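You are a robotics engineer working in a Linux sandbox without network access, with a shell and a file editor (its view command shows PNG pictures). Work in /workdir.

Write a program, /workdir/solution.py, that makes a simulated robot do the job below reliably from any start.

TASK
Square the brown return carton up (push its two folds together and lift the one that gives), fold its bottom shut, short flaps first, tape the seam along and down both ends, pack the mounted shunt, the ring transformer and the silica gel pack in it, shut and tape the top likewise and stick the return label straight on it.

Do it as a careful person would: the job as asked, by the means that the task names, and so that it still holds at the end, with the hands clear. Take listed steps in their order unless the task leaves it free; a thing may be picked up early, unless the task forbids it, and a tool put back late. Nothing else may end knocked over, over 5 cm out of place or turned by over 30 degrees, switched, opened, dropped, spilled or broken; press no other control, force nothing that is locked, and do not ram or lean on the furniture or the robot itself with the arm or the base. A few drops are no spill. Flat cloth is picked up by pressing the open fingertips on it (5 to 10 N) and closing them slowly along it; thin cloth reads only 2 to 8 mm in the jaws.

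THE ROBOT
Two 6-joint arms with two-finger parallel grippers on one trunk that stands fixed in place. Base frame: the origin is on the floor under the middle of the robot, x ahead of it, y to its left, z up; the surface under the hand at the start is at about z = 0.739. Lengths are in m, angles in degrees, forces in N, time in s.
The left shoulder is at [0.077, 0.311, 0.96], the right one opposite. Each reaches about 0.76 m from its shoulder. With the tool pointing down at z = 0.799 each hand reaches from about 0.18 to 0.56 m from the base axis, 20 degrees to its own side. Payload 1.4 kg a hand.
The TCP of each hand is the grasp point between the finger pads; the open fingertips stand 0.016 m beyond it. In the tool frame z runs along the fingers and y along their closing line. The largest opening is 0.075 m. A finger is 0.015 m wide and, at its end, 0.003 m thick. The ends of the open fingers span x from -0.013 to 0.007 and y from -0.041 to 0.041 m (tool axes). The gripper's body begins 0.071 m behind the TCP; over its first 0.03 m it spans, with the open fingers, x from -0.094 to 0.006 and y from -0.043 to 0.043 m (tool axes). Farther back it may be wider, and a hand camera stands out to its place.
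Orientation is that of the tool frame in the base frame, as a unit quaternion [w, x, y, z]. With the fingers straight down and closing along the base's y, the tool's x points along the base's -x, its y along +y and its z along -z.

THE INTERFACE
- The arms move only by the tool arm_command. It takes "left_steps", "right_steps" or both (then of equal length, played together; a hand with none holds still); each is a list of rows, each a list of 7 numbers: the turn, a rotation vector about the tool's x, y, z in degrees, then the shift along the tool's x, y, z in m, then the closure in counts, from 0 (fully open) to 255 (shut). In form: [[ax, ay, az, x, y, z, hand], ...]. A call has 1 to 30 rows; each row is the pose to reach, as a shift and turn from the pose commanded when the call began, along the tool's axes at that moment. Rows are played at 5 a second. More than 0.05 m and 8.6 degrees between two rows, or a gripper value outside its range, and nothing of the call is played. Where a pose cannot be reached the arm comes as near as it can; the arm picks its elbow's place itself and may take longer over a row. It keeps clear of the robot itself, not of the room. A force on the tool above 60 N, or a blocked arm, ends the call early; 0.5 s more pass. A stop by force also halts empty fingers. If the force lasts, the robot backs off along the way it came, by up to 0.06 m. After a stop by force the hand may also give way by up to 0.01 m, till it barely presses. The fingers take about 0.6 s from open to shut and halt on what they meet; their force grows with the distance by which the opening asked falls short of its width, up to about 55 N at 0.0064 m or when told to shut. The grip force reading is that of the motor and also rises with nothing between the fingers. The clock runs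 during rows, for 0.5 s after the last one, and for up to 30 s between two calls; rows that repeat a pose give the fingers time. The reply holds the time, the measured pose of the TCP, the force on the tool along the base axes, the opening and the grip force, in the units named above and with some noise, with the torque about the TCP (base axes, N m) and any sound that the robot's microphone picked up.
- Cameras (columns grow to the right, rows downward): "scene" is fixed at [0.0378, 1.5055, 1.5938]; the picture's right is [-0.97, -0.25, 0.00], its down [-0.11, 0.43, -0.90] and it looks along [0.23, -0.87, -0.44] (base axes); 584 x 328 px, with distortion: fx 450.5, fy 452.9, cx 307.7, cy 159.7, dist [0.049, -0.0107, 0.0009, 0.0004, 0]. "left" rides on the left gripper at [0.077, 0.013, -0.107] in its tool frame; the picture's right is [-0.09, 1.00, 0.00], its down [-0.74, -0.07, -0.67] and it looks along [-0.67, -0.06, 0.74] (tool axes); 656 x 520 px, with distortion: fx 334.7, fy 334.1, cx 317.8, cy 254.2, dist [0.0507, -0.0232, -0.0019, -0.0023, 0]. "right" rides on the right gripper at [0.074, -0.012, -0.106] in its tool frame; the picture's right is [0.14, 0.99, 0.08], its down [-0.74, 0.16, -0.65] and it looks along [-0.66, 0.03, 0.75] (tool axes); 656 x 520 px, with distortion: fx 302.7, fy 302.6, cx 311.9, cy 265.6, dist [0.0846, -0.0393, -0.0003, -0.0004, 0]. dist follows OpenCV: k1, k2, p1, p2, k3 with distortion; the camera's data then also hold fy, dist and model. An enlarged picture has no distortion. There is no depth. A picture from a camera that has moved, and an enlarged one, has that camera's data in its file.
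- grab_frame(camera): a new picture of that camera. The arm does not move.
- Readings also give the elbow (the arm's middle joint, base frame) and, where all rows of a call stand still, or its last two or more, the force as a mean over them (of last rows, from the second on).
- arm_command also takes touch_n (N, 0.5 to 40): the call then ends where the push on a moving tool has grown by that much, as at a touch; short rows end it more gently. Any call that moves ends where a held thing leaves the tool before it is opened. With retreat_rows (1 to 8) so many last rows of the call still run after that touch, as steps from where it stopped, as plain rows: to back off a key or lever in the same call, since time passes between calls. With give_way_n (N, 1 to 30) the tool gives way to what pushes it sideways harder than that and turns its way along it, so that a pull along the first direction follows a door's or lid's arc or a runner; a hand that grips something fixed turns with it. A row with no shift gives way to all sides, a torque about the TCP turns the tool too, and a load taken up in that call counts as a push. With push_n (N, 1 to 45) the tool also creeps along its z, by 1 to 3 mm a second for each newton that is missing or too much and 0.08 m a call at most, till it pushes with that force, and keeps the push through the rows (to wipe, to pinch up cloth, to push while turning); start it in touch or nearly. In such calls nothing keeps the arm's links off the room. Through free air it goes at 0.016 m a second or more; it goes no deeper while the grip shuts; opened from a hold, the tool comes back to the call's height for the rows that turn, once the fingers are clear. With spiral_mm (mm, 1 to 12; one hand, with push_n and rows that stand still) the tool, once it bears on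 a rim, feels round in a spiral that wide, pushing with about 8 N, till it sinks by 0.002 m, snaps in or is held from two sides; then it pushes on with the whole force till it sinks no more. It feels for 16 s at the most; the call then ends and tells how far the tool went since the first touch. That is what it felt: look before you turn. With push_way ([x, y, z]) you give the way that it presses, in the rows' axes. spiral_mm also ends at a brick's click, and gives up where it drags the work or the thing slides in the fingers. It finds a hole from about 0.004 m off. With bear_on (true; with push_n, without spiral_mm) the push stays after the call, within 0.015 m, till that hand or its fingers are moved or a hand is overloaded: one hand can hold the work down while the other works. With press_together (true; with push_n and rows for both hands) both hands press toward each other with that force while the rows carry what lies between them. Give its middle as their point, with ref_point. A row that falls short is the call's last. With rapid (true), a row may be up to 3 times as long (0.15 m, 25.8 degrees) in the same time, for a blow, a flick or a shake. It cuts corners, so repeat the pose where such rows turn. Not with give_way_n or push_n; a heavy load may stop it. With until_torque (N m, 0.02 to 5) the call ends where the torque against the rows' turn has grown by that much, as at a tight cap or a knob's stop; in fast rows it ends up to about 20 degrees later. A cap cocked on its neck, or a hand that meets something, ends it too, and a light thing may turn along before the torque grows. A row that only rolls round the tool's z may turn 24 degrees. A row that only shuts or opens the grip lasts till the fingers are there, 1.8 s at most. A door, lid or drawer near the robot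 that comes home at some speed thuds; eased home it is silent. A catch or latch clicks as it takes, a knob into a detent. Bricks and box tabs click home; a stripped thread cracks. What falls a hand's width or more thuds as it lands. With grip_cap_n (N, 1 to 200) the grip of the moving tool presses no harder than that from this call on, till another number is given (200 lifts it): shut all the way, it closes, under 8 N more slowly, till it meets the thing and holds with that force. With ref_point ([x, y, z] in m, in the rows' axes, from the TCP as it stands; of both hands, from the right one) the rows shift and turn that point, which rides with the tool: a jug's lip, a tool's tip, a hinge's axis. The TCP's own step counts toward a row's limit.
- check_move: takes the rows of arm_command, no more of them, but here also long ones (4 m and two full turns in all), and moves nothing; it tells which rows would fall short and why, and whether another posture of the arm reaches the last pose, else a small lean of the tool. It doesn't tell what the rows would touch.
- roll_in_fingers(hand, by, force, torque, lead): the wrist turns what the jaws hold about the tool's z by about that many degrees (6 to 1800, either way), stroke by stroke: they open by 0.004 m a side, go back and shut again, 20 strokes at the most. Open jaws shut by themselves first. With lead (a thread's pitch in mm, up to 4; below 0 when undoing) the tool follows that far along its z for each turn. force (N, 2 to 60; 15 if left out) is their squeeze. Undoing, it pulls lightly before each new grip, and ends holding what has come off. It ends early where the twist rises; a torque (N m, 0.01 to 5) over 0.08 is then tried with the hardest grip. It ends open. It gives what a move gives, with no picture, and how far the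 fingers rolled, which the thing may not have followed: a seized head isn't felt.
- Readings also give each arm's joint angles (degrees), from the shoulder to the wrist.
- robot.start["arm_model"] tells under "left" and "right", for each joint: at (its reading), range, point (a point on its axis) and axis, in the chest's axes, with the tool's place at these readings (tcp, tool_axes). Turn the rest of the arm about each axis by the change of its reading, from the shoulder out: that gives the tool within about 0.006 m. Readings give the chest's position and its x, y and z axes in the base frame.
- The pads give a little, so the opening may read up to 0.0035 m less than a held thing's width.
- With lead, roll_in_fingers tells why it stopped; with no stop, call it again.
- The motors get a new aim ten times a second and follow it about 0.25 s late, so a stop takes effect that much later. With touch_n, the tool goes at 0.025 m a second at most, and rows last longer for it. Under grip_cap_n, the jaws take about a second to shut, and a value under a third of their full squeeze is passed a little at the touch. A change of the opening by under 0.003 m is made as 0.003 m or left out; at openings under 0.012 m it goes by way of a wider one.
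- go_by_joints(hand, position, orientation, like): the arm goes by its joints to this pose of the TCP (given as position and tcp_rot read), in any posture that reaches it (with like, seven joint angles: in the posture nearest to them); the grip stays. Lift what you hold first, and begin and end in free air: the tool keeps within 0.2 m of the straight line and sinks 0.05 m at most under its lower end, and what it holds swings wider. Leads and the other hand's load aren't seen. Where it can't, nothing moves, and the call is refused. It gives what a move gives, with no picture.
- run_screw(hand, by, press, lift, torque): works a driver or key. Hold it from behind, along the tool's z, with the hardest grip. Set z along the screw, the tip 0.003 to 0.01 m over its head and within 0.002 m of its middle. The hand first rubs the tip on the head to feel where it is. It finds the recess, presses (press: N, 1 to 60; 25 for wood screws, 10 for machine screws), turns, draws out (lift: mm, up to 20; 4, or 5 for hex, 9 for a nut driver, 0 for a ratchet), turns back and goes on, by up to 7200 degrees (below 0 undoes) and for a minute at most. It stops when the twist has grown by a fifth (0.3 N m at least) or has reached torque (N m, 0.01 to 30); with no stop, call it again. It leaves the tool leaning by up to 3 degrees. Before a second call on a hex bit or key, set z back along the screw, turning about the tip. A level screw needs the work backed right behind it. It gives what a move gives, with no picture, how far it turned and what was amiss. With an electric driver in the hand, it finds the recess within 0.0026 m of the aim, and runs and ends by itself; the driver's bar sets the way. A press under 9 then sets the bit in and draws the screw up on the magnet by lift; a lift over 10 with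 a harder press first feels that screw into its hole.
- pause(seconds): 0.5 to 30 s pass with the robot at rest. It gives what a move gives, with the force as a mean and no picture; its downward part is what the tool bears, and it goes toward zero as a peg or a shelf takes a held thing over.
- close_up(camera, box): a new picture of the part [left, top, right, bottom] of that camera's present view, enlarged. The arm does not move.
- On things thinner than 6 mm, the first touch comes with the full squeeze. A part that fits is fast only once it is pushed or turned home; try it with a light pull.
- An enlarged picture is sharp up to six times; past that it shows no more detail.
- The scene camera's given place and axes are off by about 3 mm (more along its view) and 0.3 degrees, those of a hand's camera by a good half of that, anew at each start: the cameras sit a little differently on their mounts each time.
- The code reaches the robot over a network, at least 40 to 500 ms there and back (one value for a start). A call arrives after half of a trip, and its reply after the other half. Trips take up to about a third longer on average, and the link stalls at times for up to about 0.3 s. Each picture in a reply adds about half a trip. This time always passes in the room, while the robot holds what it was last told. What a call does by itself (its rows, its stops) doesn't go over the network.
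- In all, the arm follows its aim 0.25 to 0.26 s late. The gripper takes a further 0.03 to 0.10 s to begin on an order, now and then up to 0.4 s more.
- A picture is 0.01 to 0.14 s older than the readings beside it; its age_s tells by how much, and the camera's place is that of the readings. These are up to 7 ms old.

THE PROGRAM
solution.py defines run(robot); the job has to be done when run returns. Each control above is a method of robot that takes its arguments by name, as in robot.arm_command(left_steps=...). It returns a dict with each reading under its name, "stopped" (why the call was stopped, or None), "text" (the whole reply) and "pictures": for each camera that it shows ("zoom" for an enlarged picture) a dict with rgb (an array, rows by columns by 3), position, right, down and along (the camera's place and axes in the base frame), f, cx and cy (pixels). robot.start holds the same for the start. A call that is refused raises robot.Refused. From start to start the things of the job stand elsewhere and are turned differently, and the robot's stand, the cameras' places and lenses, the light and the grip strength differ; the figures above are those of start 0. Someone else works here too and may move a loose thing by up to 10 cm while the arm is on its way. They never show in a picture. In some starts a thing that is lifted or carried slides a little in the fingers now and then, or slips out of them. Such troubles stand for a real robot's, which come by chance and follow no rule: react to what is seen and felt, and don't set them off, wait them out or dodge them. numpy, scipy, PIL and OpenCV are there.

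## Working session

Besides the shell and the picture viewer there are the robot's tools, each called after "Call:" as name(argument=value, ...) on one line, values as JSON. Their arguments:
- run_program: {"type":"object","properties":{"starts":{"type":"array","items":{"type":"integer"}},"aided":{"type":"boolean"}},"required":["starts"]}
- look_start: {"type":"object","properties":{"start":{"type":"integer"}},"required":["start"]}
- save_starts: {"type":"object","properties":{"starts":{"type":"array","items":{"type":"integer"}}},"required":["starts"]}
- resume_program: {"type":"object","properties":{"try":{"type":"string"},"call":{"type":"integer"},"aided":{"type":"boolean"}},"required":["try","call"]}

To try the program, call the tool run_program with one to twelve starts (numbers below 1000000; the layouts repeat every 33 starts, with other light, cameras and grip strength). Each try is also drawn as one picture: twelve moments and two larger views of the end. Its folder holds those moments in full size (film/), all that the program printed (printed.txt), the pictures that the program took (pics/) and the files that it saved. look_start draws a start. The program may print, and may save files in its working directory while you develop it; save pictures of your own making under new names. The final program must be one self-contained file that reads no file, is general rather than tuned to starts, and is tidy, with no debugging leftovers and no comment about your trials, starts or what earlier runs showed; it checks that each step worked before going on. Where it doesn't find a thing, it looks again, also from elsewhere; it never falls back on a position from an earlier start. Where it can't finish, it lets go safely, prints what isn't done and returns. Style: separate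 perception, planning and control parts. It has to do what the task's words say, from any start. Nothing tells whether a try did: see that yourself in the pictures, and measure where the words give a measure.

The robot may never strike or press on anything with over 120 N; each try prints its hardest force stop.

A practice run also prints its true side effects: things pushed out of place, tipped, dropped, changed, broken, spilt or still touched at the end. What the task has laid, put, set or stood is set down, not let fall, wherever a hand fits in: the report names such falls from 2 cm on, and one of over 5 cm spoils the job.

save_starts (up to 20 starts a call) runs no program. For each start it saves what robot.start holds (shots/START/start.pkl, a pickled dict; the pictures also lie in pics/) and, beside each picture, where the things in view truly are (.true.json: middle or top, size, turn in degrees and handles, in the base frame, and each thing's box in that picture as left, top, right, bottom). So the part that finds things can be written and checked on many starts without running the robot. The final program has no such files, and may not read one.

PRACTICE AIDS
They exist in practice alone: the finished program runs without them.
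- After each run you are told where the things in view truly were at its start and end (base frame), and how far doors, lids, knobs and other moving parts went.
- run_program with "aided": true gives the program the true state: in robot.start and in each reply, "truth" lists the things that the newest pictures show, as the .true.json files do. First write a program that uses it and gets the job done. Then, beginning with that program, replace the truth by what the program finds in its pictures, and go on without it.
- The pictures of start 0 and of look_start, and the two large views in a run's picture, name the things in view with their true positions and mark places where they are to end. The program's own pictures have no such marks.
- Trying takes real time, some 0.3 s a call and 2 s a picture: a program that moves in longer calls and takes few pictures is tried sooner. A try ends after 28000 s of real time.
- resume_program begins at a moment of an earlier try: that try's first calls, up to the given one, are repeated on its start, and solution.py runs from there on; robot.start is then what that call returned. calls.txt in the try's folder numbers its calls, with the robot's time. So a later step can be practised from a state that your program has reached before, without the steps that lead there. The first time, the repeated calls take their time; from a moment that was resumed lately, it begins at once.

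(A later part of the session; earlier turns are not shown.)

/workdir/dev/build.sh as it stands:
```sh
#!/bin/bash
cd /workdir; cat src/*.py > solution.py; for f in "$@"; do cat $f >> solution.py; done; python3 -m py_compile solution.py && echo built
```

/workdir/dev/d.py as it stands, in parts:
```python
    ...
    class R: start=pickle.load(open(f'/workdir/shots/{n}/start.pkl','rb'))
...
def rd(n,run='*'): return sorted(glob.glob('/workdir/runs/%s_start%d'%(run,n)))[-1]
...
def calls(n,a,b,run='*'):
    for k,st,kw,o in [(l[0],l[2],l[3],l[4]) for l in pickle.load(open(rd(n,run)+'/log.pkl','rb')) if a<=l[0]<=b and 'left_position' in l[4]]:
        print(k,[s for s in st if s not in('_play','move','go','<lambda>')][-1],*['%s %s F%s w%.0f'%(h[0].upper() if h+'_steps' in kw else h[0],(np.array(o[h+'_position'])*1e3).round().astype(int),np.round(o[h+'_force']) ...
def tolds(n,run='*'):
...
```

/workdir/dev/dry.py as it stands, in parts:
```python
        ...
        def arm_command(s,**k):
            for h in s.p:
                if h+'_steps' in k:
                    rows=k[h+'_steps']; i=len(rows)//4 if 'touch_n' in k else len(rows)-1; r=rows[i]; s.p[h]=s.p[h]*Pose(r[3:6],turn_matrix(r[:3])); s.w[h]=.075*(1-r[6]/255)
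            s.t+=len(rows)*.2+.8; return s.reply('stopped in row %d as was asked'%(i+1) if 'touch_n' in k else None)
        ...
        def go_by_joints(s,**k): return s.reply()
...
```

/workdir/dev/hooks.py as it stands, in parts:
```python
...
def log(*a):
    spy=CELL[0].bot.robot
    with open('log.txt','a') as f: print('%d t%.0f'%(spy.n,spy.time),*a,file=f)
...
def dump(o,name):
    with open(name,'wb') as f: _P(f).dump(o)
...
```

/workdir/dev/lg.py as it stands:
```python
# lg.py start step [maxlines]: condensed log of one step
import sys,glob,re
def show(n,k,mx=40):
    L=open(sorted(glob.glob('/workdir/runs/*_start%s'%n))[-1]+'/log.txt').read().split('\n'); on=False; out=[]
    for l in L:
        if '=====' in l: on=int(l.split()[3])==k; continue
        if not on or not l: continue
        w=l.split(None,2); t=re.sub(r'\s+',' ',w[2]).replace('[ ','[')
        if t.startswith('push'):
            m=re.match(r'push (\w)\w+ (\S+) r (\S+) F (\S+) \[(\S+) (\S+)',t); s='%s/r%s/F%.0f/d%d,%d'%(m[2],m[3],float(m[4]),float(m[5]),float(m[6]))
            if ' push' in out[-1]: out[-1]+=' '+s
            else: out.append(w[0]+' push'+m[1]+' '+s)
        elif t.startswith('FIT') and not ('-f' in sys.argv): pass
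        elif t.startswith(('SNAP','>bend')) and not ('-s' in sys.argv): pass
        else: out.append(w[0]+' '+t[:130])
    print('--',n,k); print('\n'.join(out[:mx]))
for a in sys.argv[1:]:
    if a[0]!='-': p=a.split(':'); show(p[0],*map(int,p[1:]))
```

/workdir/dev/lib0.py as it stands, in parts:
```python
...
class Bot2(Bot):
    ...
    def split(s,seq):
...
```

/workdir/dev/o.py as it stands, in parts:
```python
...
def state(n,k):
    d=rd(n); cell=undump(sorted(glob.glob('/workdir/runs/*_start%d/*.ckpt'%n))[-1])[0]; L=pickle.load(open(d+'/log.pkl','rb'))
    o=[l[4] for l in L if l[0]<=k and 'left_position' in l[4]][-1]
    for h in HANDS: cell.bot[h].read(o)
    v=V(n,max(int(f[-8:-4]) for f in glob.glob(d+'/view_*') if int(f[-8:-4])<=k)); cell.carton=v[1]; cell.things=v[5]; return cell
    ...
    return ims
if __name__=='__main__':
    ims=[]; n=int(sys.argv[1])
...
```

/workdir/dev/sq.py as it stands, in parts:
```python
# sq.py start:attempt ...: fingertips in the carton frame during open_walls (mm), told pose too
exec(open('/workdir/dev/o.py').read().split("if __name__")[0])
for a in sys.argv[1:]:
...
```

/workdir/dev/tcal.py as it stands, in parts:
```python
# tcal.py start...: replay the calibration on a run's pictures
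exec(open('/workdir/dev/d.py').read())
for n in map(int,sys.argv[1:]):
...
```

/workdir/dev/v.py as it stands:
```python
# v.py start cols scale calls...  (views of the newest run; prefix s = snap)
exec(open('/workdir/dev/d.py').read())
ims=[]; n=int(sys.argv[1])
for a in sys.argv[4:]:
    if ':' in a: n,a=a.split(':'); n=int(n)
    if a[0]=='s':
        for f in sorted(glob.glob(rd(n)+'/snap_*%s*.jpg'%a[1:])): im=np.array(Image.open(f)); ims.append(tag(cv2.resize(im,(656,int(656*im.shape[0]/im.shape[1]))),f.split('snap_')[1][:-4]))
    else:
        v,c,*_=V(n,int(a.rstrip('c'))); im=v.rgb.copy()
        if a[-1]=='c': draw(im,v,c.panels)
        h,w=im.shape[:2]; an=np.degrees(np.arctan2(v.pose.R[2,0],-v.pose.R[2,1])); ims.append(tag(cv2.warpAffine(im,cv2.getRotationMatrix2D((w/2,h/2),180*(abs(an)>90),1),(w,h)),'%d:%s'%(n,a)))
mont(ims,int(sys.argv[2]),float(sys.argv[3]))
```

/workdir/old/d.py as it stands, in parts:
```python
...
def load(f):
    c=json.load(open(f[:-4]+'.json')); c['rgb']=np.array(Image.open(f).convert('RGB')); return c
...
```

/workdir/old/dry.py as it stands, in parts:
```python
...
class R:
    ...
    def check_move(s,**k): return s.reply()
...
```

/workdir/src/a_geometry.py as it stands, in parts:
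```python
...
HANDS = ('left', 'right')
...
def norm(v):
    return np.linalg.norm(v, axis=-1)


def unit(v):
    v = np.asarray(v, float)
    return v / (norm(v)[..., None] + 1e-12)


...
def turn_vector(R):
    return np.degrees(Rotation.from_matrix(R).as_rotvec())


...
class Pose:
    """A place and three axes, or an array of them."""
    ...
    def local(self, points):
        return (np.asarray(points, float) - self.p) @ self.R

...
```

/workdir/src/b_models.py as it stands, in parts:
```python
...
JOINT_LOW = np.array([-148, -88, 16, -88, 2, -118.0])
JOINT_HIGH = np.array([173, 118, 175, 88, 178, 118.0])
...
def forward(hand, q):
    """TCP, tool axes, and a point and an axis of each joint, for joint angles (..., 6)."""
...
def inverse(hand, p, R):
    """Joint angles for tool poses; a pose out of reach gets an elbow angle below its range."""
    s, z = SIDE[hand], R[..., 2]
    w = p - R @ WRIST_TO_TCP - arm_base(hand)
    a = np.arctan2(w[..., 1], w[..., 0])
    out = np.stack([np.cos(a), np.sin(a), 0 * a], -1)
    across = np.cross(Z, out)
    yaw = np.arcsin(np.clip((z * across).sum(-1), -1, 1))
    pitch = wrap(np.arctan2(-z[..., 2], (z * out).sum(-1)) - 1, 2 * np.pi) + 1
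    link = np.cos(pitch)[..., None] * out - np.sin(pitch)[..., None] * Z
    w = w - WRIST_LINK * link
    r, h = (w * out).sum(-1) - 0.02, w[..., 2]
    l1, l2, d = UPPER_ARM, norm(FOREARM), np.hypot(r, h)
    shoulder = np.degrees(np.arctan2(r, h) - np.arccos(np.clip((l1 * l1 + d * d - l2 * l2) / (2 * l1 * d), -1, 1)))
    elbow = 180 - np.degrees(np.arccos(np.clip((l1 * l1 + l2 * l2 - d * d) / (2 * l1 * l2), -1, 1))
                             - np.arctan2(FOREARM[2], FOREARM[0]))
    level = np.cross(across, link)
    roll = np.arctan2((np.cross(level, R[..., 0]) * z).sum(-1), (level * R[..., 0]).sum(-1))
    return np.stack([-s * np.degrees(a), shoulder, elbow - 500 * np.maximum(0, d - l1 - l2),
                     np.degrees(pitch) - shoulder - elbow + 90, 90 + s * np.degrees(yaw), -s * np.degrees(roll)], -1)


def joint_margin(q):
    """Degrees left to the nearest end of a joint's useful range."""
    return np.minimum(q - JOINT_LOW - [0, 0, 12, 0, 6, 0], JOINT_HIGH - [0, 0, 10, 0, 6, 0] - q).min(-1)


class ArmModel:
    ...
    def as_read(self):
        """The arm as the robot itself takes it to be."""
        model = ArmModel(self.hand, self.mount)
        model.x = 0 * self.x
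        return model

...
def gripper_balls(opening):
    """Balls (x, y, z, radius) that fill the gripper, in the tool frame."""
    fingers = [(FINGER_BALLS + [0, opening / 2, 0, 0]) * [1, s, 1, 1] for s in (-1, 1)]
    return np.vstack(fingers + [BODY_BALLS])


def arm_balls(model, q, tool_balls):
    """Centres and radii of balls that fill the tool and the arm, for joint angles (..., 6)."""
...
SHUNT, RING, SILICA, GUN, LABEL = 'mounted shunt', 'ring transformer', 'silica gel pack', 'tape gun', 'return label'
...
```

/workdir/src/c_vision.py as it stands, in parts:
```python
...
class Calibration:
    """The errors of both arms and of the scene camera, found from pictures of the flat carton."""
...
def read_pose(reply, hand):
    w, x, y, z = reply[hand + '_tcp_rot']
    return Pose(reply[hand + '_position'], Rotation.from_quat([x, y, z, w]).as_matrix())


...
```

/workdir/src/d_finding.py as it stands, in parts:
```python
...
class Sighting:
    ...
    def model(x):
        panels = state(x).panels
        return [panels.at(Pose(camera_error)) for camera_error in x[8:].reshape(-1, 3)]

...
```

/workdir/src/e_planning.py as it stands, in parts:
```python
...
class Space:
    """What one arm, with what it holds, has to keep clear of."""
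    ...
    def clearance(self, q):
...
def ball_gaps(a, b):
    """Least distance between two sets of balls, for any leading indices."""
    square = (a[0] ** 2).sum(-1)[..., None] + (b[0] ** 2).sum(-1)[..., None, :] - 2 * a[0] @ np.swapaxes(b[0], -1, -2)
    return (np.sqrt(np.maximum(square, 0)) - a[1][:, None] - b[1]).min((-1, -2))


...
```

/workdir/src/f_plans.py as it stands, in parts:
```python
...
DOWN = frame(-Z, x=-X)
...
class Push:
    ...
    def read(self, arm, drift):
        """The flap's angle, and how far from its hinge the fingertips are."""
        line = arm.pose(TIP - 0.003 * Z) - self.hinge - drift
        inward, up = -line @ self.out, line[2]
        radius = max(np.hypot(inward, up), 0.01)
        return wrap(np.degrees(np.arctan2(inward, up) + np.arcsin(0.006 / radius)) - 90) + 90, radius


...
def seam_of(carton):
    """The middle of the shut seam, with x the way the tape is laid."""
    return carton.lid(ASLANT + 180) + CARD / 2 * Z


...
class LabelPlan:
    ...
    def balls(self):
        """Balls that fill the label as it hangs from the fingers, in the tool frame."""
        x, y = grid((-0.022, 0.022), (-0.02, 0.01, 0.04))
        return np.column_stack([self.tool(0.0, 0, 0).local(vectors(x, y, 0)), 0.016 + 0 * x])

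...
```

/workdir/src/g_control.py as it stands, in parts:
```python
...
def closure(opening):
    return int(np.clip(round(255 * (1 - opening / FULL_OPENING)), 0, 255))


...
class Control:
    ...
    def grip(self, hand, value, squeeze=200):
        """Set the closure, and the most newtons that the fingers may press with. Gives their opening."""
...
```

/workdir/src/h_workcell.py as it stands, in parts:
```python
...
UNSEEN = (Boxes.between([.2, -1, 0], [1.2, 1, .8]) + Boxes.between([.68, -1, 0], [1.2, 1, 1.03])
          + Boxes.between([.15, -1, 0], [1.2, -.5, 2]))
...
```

```bash
cd /workdir && grep -E "FLATPLACE|CARTON" runs/065_start44/log.txt | cut -c1-70 | head -6;  python3 dev/lg.py 44:2:34 -f -s | cut -c1-150
```

```text
65 t158 FLATPLACE [0.506 0.096] -158 [0.49 0.12] -105
90 t209 CARTON [0.465 0.055 0.744] yaw -108 up None op 2 fl [0 0 0 0 0
117 t272 CARTON [0.505 0.133 0.816] yaw -105 up None op 86 fl [0 0 0 0
135 t320 CARTON [0.43  0.011 0.869] yaw -90 up 0 op 75 fl [ 4  1 -1  0
164 t371 CARTON [0.423 0.09  0.869] yaw -90 up 0 op 93 fl [ 5  0 -1  3
179 t404 CARTON [ 0.431 -0.009  0.869] yaw -90 up 0 op 90 fl [ 5  3 -1
-- 44 2
119 PLAN stand the carton up [25. 41. inf] ['right']
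119 >carry_by_flap right
124 FIT [124] 1.00/86 ERR [1 -1 0] r [-0.1 -0. -0.4] op 1.1 fl [0 0 0 0 0 0 0 0]
126 GRIP right 0.0028
135 FIT [133, 135] 0.75/465 ERR [1 -2 0] r [-0. 0. -0.2] op -0.2 fl [3 1 -1 0 -1 0 0 0]
135 CARTON [0.43 0.011 0.869] yaw -90 up 0 op 75 fl [4 1 -1 0 0 0 0 0]
135 PAIR plan_short_flap [27. 152. 12.] [23. 123. 5.] gap 31
138 FIT [138] 0.96/178 ERR [1 4 0] r [0. 0. 0.2] op -0.5 fl [0 -1 -1 2 -1 0 0 0]
140 GRIP left 0.0025
140 >bend right
143 FIT [143] 0.94/79 ERR [2 -4 0] r [0.1 -0.2 -0.8] op -1.1 fl [0 -1 -1 0 -1 0 0 0]
144 pushr 11/r57/F4/d0,0 27/r57/F6/d-2,0 36/r56/F6/d0,1 50/r57/F7/d0,0 64/r53/F7/d-1,0 74/r47/F8/d-2,0 78/r43/F8/d-2,1 85/r39/F10/d-2,1 95/r33/F12/d-3
158 SNAP bend [0.409 0.084 0.87 ] yaw -90 up 0 op 130 fl [4 -1 0 0 1 0 0 0]
164 FIT [162, 164] 0.41/411 ERR [12 -77 0] r [0.1 -0. -1.2] op 1.0 fl [-5 89 6 1 -1 0 0 0]
164 FIT [162, 164] 0.65/466 ERR [2 2 0] r [0.1 -0. 0.1] op -1.3 fl [3 77 -1 2 -1 0 0 0]
164 FIT [162, 164] 0.76/423 ERR [2 4 0] r [0.1 -0. 0.1] op -2.5 fl [4 -1 -1 2 -1 0 0 0]
164 CARTON [0.423 0.09 0.869] yaw -90 up 0 op 93 fl [5 0 -1 3 0 0 0 0]
164 PLAN turn the carton [17. 145. 12.] ['left']
164 >carry_by_flap left
168 FIT [168] 0.86/257 ERR [3 3 0] r [0.1 -0. -0.4] op -1.3 fl [-1 -1 -1 2 -1 0 0 0]
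170 GRIP left 0.0025
179 FIT [177, 179] 0.82/458 ERR [1 1 0] r [-0. -0.1 -0.1] op -0.2 fl [4 1 -1 0 -1 0 0 0]
179 CARTON [0.431 -0.009 0.869] yaw -90 up 0 op 90 fl [5 3 -1 1 0 0 0 0]
179 PAIR plan_short_flap [20. 150. 11.] [16. 129. 4.] gap 36
182 FIT [182] 0.95/216 ERR [1 4 0] r [0. -0. 0.2] op -0.2 fl [0 -2 -1 2 -1 0 0 0]
184 GRIP left 0.0025
184 >bend right
187 FIT [187] 0.94/108 ERR [1 -2 -1] r [0. -0.2 0.1] op 0.6 fl [1 -2 -2 8 -1 0 0 0]
188 pushr 7/r60/F4/d1,1 13/r60/F6/d2,1 13/r60/F8/d2,1 18/r60/F10/d3,0 19/r60/F12/d4,0 23/r60/F14/d4,0 31/r62/F15/d8,-2 35/r60/F16/d9,-1
199 SNAP bend [0.428 0.007 0.871] yaw -90 up 0 op 102 fl [2 1 0 0 1 0 0 0]
205 FIT [203, 205] 0.72/449 ERR [2 -1 0] r [-0. -0. -0.1] op -0.5 fl [4 89 -2 1 -1 0 -1 0]
205 FIT [203, 205] 0.85/419 ERR [2 0 0] r [-0. -0. -0.1] op -0.9 fl [3 1 -2 1 -1 0 -1 0]
205 CARTON [0.431 0.007 0.869] yaw -88 up 0 op 95 fl [5 3 -1 1 0 0 0 0]
205 PAIR plan_short_flap [22. 129. 4.] [28. 149. 13.] gap 31
```

```bash
cd /workdir && python3 dev/lg.py 35:3:14 | cut -c1-250 | grep -vE "GRIP|>carry|PLAN"; python3 dev/lg.py 35:4:30 | cut -c1-330; python3 - <<'E'
exec(open('/workdir/dev/d.py').read())
L=pickle.load(open(rd(35)+'/log.pkl','rb'))
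for l in L:
    t=l[4].get('text','')
    if 'out of reach' in t: i=t.index('out of reach'); print(l[0],l[2][-6:-2],t[i-20:i+330].split('\n')[0:2],l[4]['right_joint angles'],l[4]['left_joint angles']); break
E
```

```text
-- 35 3
451 CARTON [0.46 -0.054 0.871] yaw -28 up 0 op 88 fl [3 90 -1 88 0 1 -1 0]
451 PAIR plan_long_flap [37. 127. 18.] [24. 80. 12.] gap 76
462 pushl 12/r55/F5/d0,0 27/r54/F6/d0,1 40/r54/F6/d0,1 57/r52/F7/d0,1 76/r49/F7/d0,0 87/r52/F7/d0,0
476 CARTON [0.462 -0.052 0.871] yaw -29 up 0 op 88 fl [1 89 52 88 0 1 -1 0]
476 PAIR plan_long_flap [15. 101. 12.] [46. 150. 29.] gap 34
485 pushr 8/r44/F5/d-1,0 12/r38/F7/d0,0 16/r33/F9/d-1,0 23/r33/F10/d0,0 39/r36/F12/d-1,0 58/r33/F12/d0,1 82/r28/F12/d1,2 88/r24/F11/d5,8
501 CARTON [0.462 -0.057 0.871] yaw -29 up 0 op 88 fl [54 86 49 84 0 1 -1 0]
-- 35 4
502 >pick tape gun
505 GLANCE tape gun [505] [0.319 -0.385] 163 m 0.84 v 0.72 s 1.00 ERR [-4. -6.] 0.5
507 GRIP right 0.0218
510 >hold_shut
510 PLAN hold the flaps down [29. 129. inf] []
522 PAIR plan_steady [12. 100. 13.] [23. 40. inf] gap 21
525 roll (-0.133, -0.057, 0) [-133. -1. -60.] [-0.1 0.2 0. ]
526 roll (-0.125, -0.057, 0) [-123. 1. -62.] [4.8 -0.7 -0.6]
527 roll (-0.125, -0.057, 0) [-122. 1. -62.] [5.8 -1.1 -1.4]
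528 roll (-0.125, -0.057, 0) [-120. 1. -62.] [7.3 -0.8 -1.4]
529 NOTE heard rip
530 NOTE heard rip
531 roll (-0.125, -0.014, 0) [-118. 3. -10.] [8.8 -3. -2. ]
532 roll (-0.126, -0.014, 0) [-129. -5. -7.] [0.4 -1.2 -2.1]
533 roll (-0.132, 0.018, 0) [-130. -0. 18.] [-0. 0.3 -0.2]
534 roll (-0.1, 0.016, 0) [-100. -1. 14.] [-0.1 -0. -0.2]
535 NOTE heard rip
535 roll (-0.1, 0.011, 0) [-101. -1. 12.] [-0.4 0.1 -5.8]
536 NOTE heard rip
536 roll (-0.04, 0.011, 0) [-52. -2. 13.] [0.5 -0.3 -6.5]
540 NOTE heard rip
541 NOTE heard rip, rip, rip, rip, rip
542 roll (0.06, 0.011, 20) [57. 0. 13.] [-0.1 -0.8 -7. ]
543 NOTE heard rip
544 roll (0.098, 0.011, 20) [96. 0. 13.] [-0.2 -2.8 -7.4]
544 >steady
551 roll (0.098, 0.012, 20) [98. -2. 15.] [-0.6 -1.7 -2.5]
552 NOTE right hand out of reach, approached as far as the arm can row 19 (row 19: the arm would meet the other arm; short by 0.007 m 
552 FAIL roll the right arm fell short
552 FAIL down_the_wall the right arm fell short
552 ['tape_seam', 'down_the_wall', 'round_edge', 'roll'] [' 1.2059]', 'right hand out of reach, approached as far as the arm can: row 19 (row 19: the arm would meet the other arm; short by 0.007 m and 2.0 degrees)'] [69.6, -21.2, 0.0, 133.1, -17.3, 105.4, -40.3] [32.0, 49.7, 0.0, 52.8, 34.1, 57.3, -32.9]
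```

```bash
cd /workdir && python3 - <<'E'
exec(open('/workdir/dev/o.py').read().split("if __name")[0])
T=tolds(35); cell=state(35,552); names=['f']*28+['body']*12+['cyl']*3+['st']*3+['cam','j6','centre','wrist','wc','elbow','upper','fa1','fa2','fa3','fa4']
def B(h,P,w): return arm_balls(cell.bot[h].model.as_read(),inverse(h,P.p,P.R)[None],gripper_balls(w))
L=T[552][0]['left']; print(list(T[552][2]),L.p,read_pose(T[552][1],'left').p)
for i,P in enumerate(T[552][2]['right']):
    a,b=B('left',L,0),B('right',P,.022); D=norm(a[0][0][:,None]-b[0][0])-a[1][:,None]-b[1]; o=np.argsort(D.ravel())[:3]
    if i%3==0 or i>16: print(i+1,[(names[k//D.shape[1]],names[k%D.shape[1]],round(D.ravel()[k]*1e3)) for k in o])
F=seam_of(cell.carton)
for h,P,w in(('left',L,0),('right',P,.022)):
    c=B(h,P,w)[0][0]; print(h,{n:(F.local(c[names.index(n)])*1e3).round().astype(int).tolist() for n in('f','cam','j6','centre','wrist','elbow')})
E
```

```text
['right'] [ 0.492 -0.038  0.852] [ 0.534 -0.078  0.946]
1 [('fa3', 'f', 63), ('fa3', 'f', 66), ('fa2', 'f', 66)]
4 [('fa3', 'f', 60), ('fa3', 'f', 62), ('fa3', 'f', 67)]
7 [('fa3', 'f', 56), ('fa3', 'f', 58), ('fa3', 'f', 63)]
10 [('fa3', 'f', 54), ('fa3', 'f', 56), ('fa4', 'f', 59)]
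13 [('fa3', 'f', 44), ('fa3', 'f', 46), ('fa4', 'f', 46)]
16 [('fa4', 'f', 44), ('fa4', 'f', 45), ('fa3', 'f', 48)]
18 [('fa4', 'f', 44), ('fa4', 'f', 45), ('fa4', 'f', 49)]
19 [('fa4', 'f', 45), ('fa4', 'f', 46), ('fa4', 'f', 49)]
20 [('fa4', 'f', 46), ('fa4', 'f', 46), ('fa4', 'f', 48)]
21 [('fa4', 'f', 46), ('fa4', 'f', 46), ('fa4', 'f', 48)]
left {'f': [-19, -25, -88], 'cam': [78, -133, -29], 'j6': [-33, -88, 102], 'centre': [11, -90, 82], 'wrist': [40, -92, 150], 'elbow': [290, -103, 184]}
right {'f': [221, -8, 227], 'cam': [188, 128, 154], 'j6': [285, 168, 290], 'centre': [286, 166, 242], 'wrist': [270, 238, 239], 'elbow': [216, 481, 278]}
```

```bash
cd /workdir && python3 - <<'E'
exec(open('/workdir/dev/o.py').read().split("if __name")[0])
T=tolds(35); cell=state(35,552); names=['f']*28+['body']*12+['cyl']*3+['st']*3+['cam','j6','centre','wrist','wc','elbow','upper','fa1','fa2','fa3','fa4']
def B(h,P,w,true=0): m=cell.bot[h].model; return arm_balls(m if true else m.as_read(),inverse(h,P.p,P.R)[None],gripper_balls(w))
def near(a,b): D=norm(a[0][0][:,None]-b[0][0])-a[1][:,None]-b[1]; o=np.argsort(D.ravel())[:1]; return [(names[k//D.shape[1]],names[k%D.shape[1]],round(D.ravel()[k]*1e3)) for k in o]
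for k in T:
  t=T[k][1].get('text','')
  if 'out of reach' in t:
    Lm,Rm=(read_pose(T[k][1],h) for h in('left','right')); print(k,t[t.index('out of reach')+48:][:100].split('\n')[0],list(T[k][2]),'meas',near(B('left',Lm,0),B('right',Rm,.022)),'true',near(B('left',Lm,0,1),B('right',Rm,.022,1)))
    g=cell.things[GUN]; R=cell.bot['right']; R.read(T[k][1]); P=R.pose*g.grip.inverse(); b=g.balls(); print('   gun',near(B('left',Lm,0,1),(P(b[:,:3])[None],b[:,3])),T[k][1]['left_force'],T[k][1]['right_force'])
E
python3 dev/v.py 35 3 0.8 sup_the_wall shold_shut sheld_hold 2>&1 | tail -2
```

```text
552 row 19 (row 19: the arm would meet the other arm; short by 0.007 m and 2.0 degrees) ['right'] meas [('fa3', 'f', 55)] true [('fa3', 'f', 56)]
   gun [('fa4', 'f', 35)] [2.2, -1.5, 13.1] [0.5, -1.5, -0.6]
618 row 17 (row 17: the arm would meet the other arm; short by 0.008 m and 2.0 degrees) ['right'] meas [('fa3', 'f', 52)] true [('fa2', 'f', 50)]
   gun [('fa4', 'f', 30)] [2.7, -2.7, 14.1] [2.1, -3.6, -0.7]
689 row 18 (row 18: the arm would meet the other arm; short by 0.007 m and 2.0 degrees) ['right'] meas [('fa3', 'f', 54)] true [('fa3', 'f', 54)]
   gun [('fa4', 'f', 34)] [-2.2, 0.5, 11.8] [0.5, -1.4, -1.5]
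761 row 18 (row 18: the arm would meet the other arm; short by 0.003 m and 1.0 degrees) ['right'] meas [('fa3', 'f', 56)] true [('fa3', 'f', 56)]
   gun [('fa4', 'f', 35)] [4.5, -2.3, 13.6] [0.5, -1.6, -1.8]
```

View /workdir/dev/m.png

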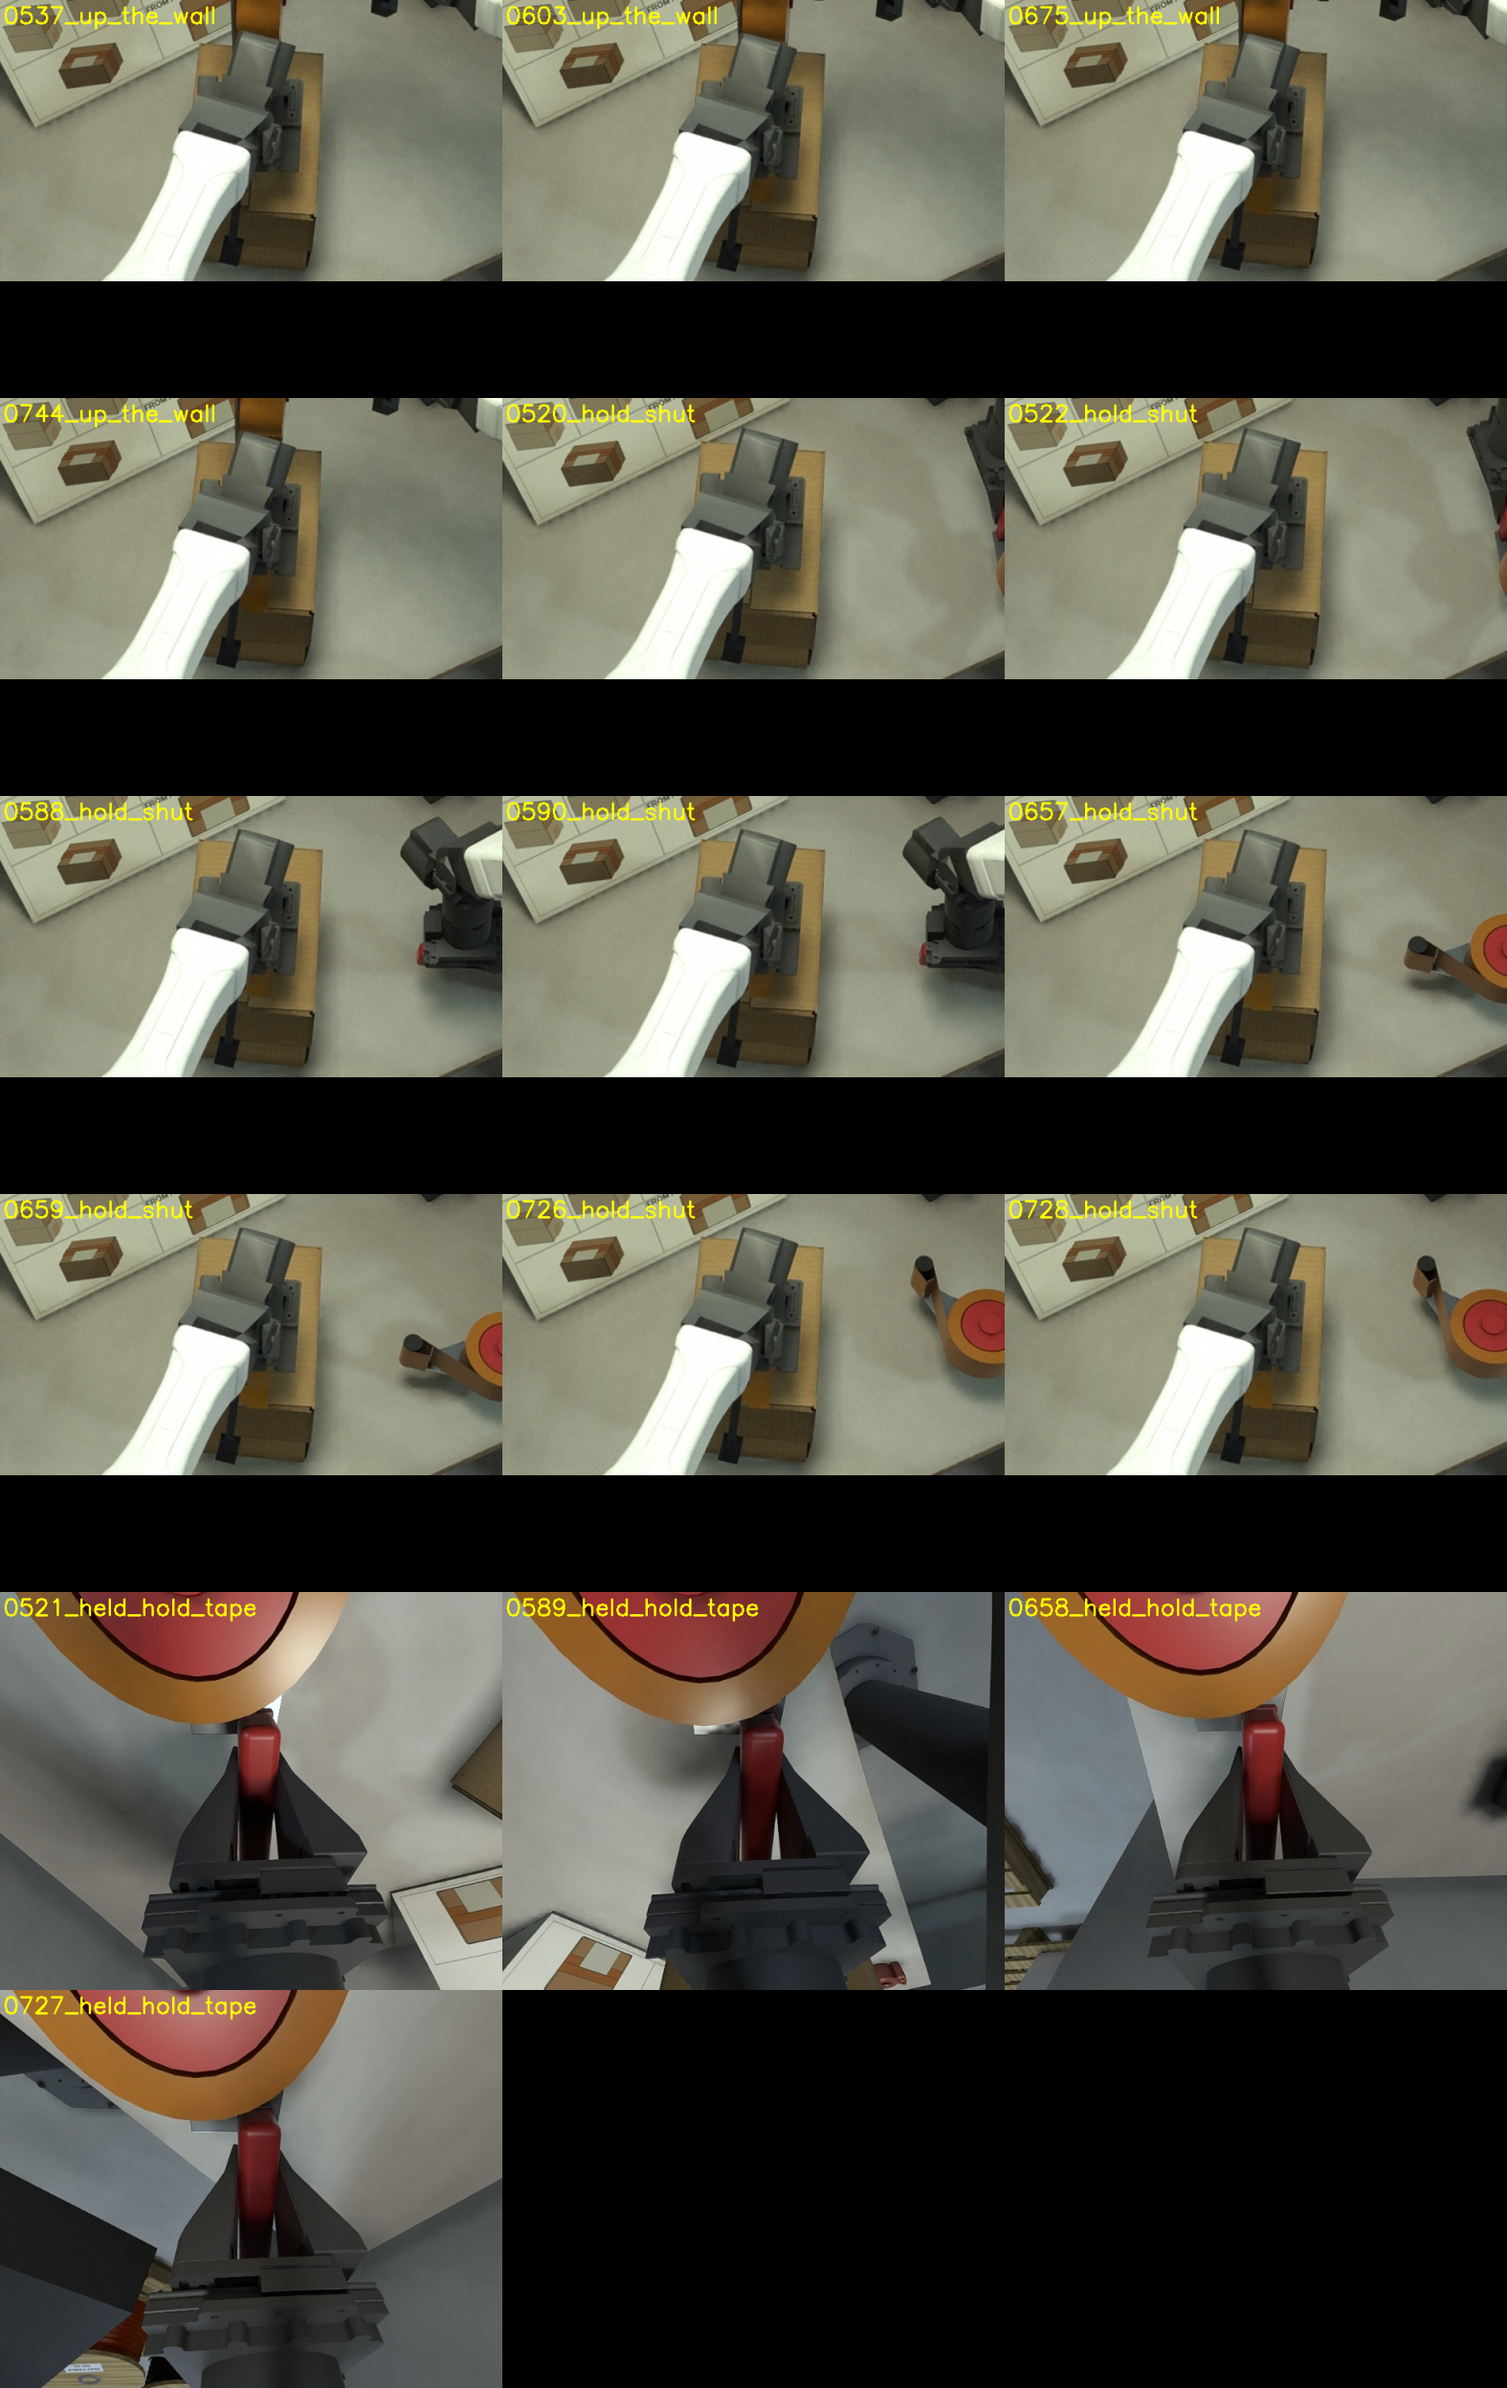

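```bash
cd /workdir
cat > dev/ko.py <<'E'


def run(robot):
    import pickle
    rng=np.random.default_rng(int(abs(robot.start['left_position'][0])*1e4)); cal=Calibration(robot.start); M={h:cal.arms[h].as_read() for h in HANDS}; out=[]
    def rq(h,n,lo,hi):
        q=rng.uniform(JOINT_LOW+12,JOINT_HIGH-12,(n,6)); p,R=forward(h,q)[:2]; ok=(p>lo).all(1)&(p<hi).all(1)&(R[:,2,2]<.3); q=q[ok]; p,R=p[ok],R[ok]
        q=q[norm(inverse(h,p,R)-q)<.1]; return q[Space(M[h],gripper_balls(.075),UNSEEN,None).clearance(q)>.02]
    def goq(h,q):
        p,R=forward(h,q)[:2]; x,y,z,w=map(float,Rotation.from_matrix(R).as_quat()); robot.go_by_joints(hand=h,position=list(map(float,p)),orientation=[w,x,y,z]); return Pose(p,R)
    H=goq('right',inverse('right',np.array([.3,-.35,1.02]),DOWN)); QR=rq('right',300000,[.25,-.2,.85],[.6,.2,1.25]); QL=rq('left',60000,[.35,-.03,.88],[.55,.1,1.05])
    for i,ql in enumerate(QL[:7]):
        w=.075*(i%2)
        try: goq('left',ql)
        except robot.Refused: continue
        o=robot.arm_command(**{h+'_steps':[[0.]*6+[closure(w)]]*3 for h in HANDS}); L=[a for a in arm_balls(M['left'],ql[None],gripper_balls(w))]
        if abs(np.delete(o['left_joint angles'],2)-ql).max()>8: continue
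        g=ball_gaps(arm_balls(M['right'],QR[:2500],gripper_balls(w)),L); Q=QR[:2500][(g>.06)&(g<.1)]; rng.shuffle(Q); n=0
        for q in Q:
            c,r=arm_balls(M['right'],q[None],gripper_balls(w)); D=norm(c[0][:,None]-L[0][0])-r[:,None]-L[1]; a,b=np.unravel_index(D.argmin(),D.shape)
            P=Pose(*forward('right',q)[:2])+np.outer(np.arange(30)*.004,unit(L[0][0][b]-c[0][a])); qs=inverse('right',P.p,np.broadcast_to(P.R,(30,3,3)))
            if joint_margin(qs).min()<4: continue
            rv=list(map(float,turn_vector(H.R.T@forward('right',q)[1])))
            try: t=robot.check_move(right_steps=[rv+list(map(float,H.local(p)))+[closure(w)] for p in P.p])['text']
            except robot.Refused as e: t='REF'+str(e)
            out.append((ql,np.delete(o['left_joint angles'],2),w,qs,t)); n+=1
            if n>=45: break
    pickle.dump(out,open('ko.pkl','wb')); print(len(out),out[0][-1][:300])
E
dev/build.sh dev/ko.py | tail -1
```

```text
built
```

Call:
run_program(starts=[0,1], aided=true)

```text
start 0: the program ran to its end; ended at 92 s after 330 calls; force stops 0; side effects: none; picture: runs/066_start0/film.png
truly, at the start (base frame, m): brown return carton middle [0.42, -0.001, 0.74], turned -33.0 degrees; mounted shunt middle [0.651, 0.199, 0.755], turned 91.0 degrees; brown return carton inside top [0.393, -0.042, 0.817], turned -33.0 degrees; ring transformer middle [0.551, 0.141, 0.758], turned -12.0 degrees; silica gel pack middle [0.438, 0.328, 0.753], turned 167.0 degrees; brown return carton left bottom flap middle [0.341, -0.057, 0.747], turned to 0.0 degrees (shut 90.0, open 0.0); brown return carton front bottom flap middle [0.368, -0.079, 0.74], turned to 0.0 degrees (shut 90.0, open 0.0); brown return carton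 left wall middle [0.391, 0.018, 0.747], turned to 2.0 degrees (shut 90.0, open 0.0); brown return carton back bottom flap middle [0.493, -0.162, 0.75], turned to 0.0 degrees (shut 90.0, open 0.0); brown return carton back wall middle [0.545, -0.083, 0.75], turned to 178.0 degrees (shut 90.0, open 0.0); brown return carton left top flap middle [0.44, 0.093, 0.747], turned to 0.0 degrees (shut 90.0, open 0.0); brown return carton front top flap middle [0.472, 0.077, 0.74], turned to 0.0 degrees (shut 90.0, open 0.0); brown return carton back top flap middle [0.597, -0.005, 0.75], turned to 0.0 degrees (shut 90.0, open 0.0); red tape gun middle [0.46, -0.397, 0.768], turned -5.0 degrees
truly, at the end (base frame, m): brown return carton middle [0.42, -0.001, 0.74], turned -33.0 degrees; mounted shunt middle [0.651, 0.199, 0.755], turned 91.0 degrees; brown return carton inside top [0.393, -0.042, 0.817], turned -33.0 degrees; ring transformer middle [0.551, 0.141, 0.758], turned -12.0 degrees; silica gel pack middle [0.438, 0.328, 0.753], turned 167.0 degrees; return label middle [0.482, -0.637, 0.814], turned -76.0 degrees; brown return carton left wall middle [0.391, 0.018, 0.747], turned to 2.0 degrees (shut 90.0, open 0.0); brown return carton back wall middle [0.545, -0.083, 0.75], turned to 178.0 degrees (shut 90.0, open 0.0); brown return carton front top flap middle [0.472, 0.077, 0.74], turned to 0.0 degrees (shut 90.0, open 0.0); brown return carton left top flap middle [0.44, 0.093, 0.747], turned to 0.0 degrees (shut 90.0, open 0.0); brown return carton back top flap middle [0.597, -0.005, 0.75], turned to 0.0 degrees (shut 90.0, open 0.0); brown return carton front bottom flap middle [0.368, -0.079, 0.74], turned to 0.0 degrees (shut 90.0, open 0.0); brown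 return carton left bottom flap middle [0.341, -0.057, 0.747], turned to 0.0 degrees (shut 90.0, open 0.0); brown return carton back bottom flap middle [0.493, -0.162, 0.75], turned to 0.0 degrees (shut 90.0, open 0.0); brown return carton right bottom flap middle [0.525, -0.178, 0.743], turned to -0.0 degrees (shut 90.0, open 0.0); red tape gun middle [0.46, -0.397, 0.768], turned -5.0 degrees
truly, parts that move: brown return carton left bottom flap turns from 90 (shut) to 0 (open) degrees: 0 at the start, 0 to 0 on the way, 0 at the end; brown return carton front bottom flap turns from 90 (shut) to 0 (open) degrees: 0 at the start, 0 to 0 on the way, 0 at the end; brown return carton left wall turns from 90 (shut) to 0 (open) degrees: 2 at the start, 2 to 2 on the way, 2 at the end; brown return carton back bottom flap turns from 90 (shut) to 0 (open) degrees: 0 at the start, 0 to 0 on the way, 0 at the end; brown return carton back wall turns from 90 (shut) to 0 (open) degrees: 178 at the start, 178 to 178 on the way, 178 at the end; brown return carton left top flap turns from 90 (shut) to 0 (open) degrees: 0 at the start, 0 to 0 on the way, 0 at the end; brown return carton front top flap turns from 90 (shut) to 0 (open) degrees: 0 at the start, 0 to 0 on the way, 0 at the end; brown return carton back top flap turns from 90 (shut) to 0 (open) degrees: 0 at the start, 0 to 0 on the way, 0 at the end
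315 right hand would fall short: row 17, 18, 19, 20, 21, 22, 23, 24, 25, 26, 27, 28, 29, 30 (row 17: the arm would meet the other arm; short by 0.004 m and 0.0 degrees; no clear posture reaches the last pose from here)

start 1: the program ran to its end; ended at 116 s after 330 calls; force stops 0; side effects: none; picture: runs/066_start1/film.png
truly, at the start (base frame, m): brown return carton middle [0.495, 0.048, 0.751], turned -122.0 degrees; mounted shunt middle [0.495, 0.327, 0.765], turned -120.0 degrees; brown return carton inside top [0.453, 0.074, 0.827], turned -122.0 degrees; ring transformer middle [0.4, 0.363, 0.766], turned 31.0 degrees; silica gel pack middle [0.637, 0.355, 0.762], turned -104.0 degrees; return label middle [0.45, -0.472, 0.824], turned -136.0 degrees; brown return carton back bottom flap middle [0.336, -0.03, 0.76], turned to 0.0 degrees (shut 90.0, open 0.0); brown return carton right bottom flap middle [0.321, -0.062, 0.753], turned to -0.0 degrees (shut 90.0, open 0.0); brown return carton back wall middle [0.416, -0.079, 0.76], turned to 178.0 degrees (shut 90.0, open 0.0); brown return carton front bottom flap middle [0.415, 0.098, 0.751], turned to 0.0 degrees (shut 90.0, open 0.0); brown return carton left bottom flap middle [0.437, 0.125, 0.757], turned to 0.0 degrees (shut 90.0, open 0.0); brown return carton back top flap middle [0.496, -0.129, 0.76], turned to 0.0 degrees (shut 90.0, open 0.0); brown return carton left wall middle [0.513, 0.078, 0.757], turned to 2.0 degrees (shut 90.0, open 0.0); brown return carton front top flap middle [0.575, -0.001, 0.751], turned to 0.0 degrees (shut 90.0, open 0.0); brown return carton left top flap middle [0.59, 0.031, 0.757], turned to 0.0 degrees (shut 90.0, open 0.0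); red tape gun middle [0.493, -0.31, 0.778], turned 38.0 degrees
truly, at the end (base frame, m): brown return carton middle [0.495, 0.048, 0.751], turned -122.0 degrees; mounted shunt middle [0.495, 0.327, 0.765], turned -120.0 degrees; brown return carton inside top [0.453, 0.074, 0.827], turned -122.0 degrees; ring transformer middle [0.4, 0.363, 0.766], turned 31.0 degrees; silica gel pack middle [0.637, 0.355, 0.762], turned -104.0 degrees; return label middle [0.45, -0.472, 0.824], turned -136.0 degrees; brown return carton front bottom flap middle [0.415, 0.098, 0.751], turned to 0.0 degrees (shut 90.0, open 0.0); brown return carton back wall middle [0.416, -0.079, 0.76], turned to 178.0 degrees (shut 90.0, open 0.0); brown return carton back bottom flap middle [0.336, -0.03, 0.76], turned to 0.0 degrees (shut 90.0, open 0.0); brown return carton left wall middle [0.513, 0.078, 0.757], turned to 2.0 degrees (shut 90.0, open 0.0); brown return carton left bottom flap middle [0.437, 0.125, 0.757], turned to 0.0 degrees (shut 90.0, open 0.0); brown return carton right bottom flap middle [0.321, -0.062, 0.753], turned to -0.0 degrees (shut 90.0, open 0.0); brown return carton right wall middle [0.398, -0.109, 0.753], turned to 2.0 degrees (shut 90.0, open 0.0); brown return carton front top flap middle [0.575, -0.001, 0.751], turned to 0.0 degrees (shut 90.0, open 0.0); brown return carton back top flap middle [0.496, -0.129, 0.76], turned to 0.0 degrees (shut 90.0, open 0.0); brown return carton left top flap middle [0.59, 0.031, 0.757], turned to 0.0 degrees (shut 90.0, open 0.0)
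truly, parts that move: brown return carton back bottom flap turns from 90 (shut) to 0 (open) degrees: 0 at the start, 0 to 0 on the way, 0 at the end; brown return carton right bottom flap turns from 90 (shut) to 0 (open) degrees: -0 at the start, -0 to -0 on the way, -0 at the end; brown return carton back wall turns from 90 (shut) to 0 (open) degrees: 178 at the start, 178 to 178 on the way, 178 at the end; brown return carton front bottom flap turns from 90 (shut) to 0 (open) degrees: 0 at the start, 0 to 0 on the way, 0 at the end; brown return carton left bottom flap turns from 90 (shut) to 0 (open) degrees: 0 at the start, 0 to 0 on the way, 0 at the end; brown return carton back top flap turns from 90 (shut) to 0 (open) degrees: 0 at the start, 0 to 0 on the way, 0 at the end; brown return carton left wall turns from 90 (shut) to 0 (open) degrees: 2 at the start, 2 to 2 on the way, 2 at the end; brown return carton front top flap turns from 90 (shut) to 0 (open) degrees: 0 at the start, 0 to 0 on the way, 0 at the end
315 right hand would fall short: row 21, 22, 23, 24, 25, 26, 27, 28, 29, 30 (row 21: the arm would meet the other arm; short by 0.007 m and 0.0 degrees; no clear posture reaches the last pose from here; it does with the tool turned by [-14.0, 26.0, 4.0] degrees about the base axes)
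```

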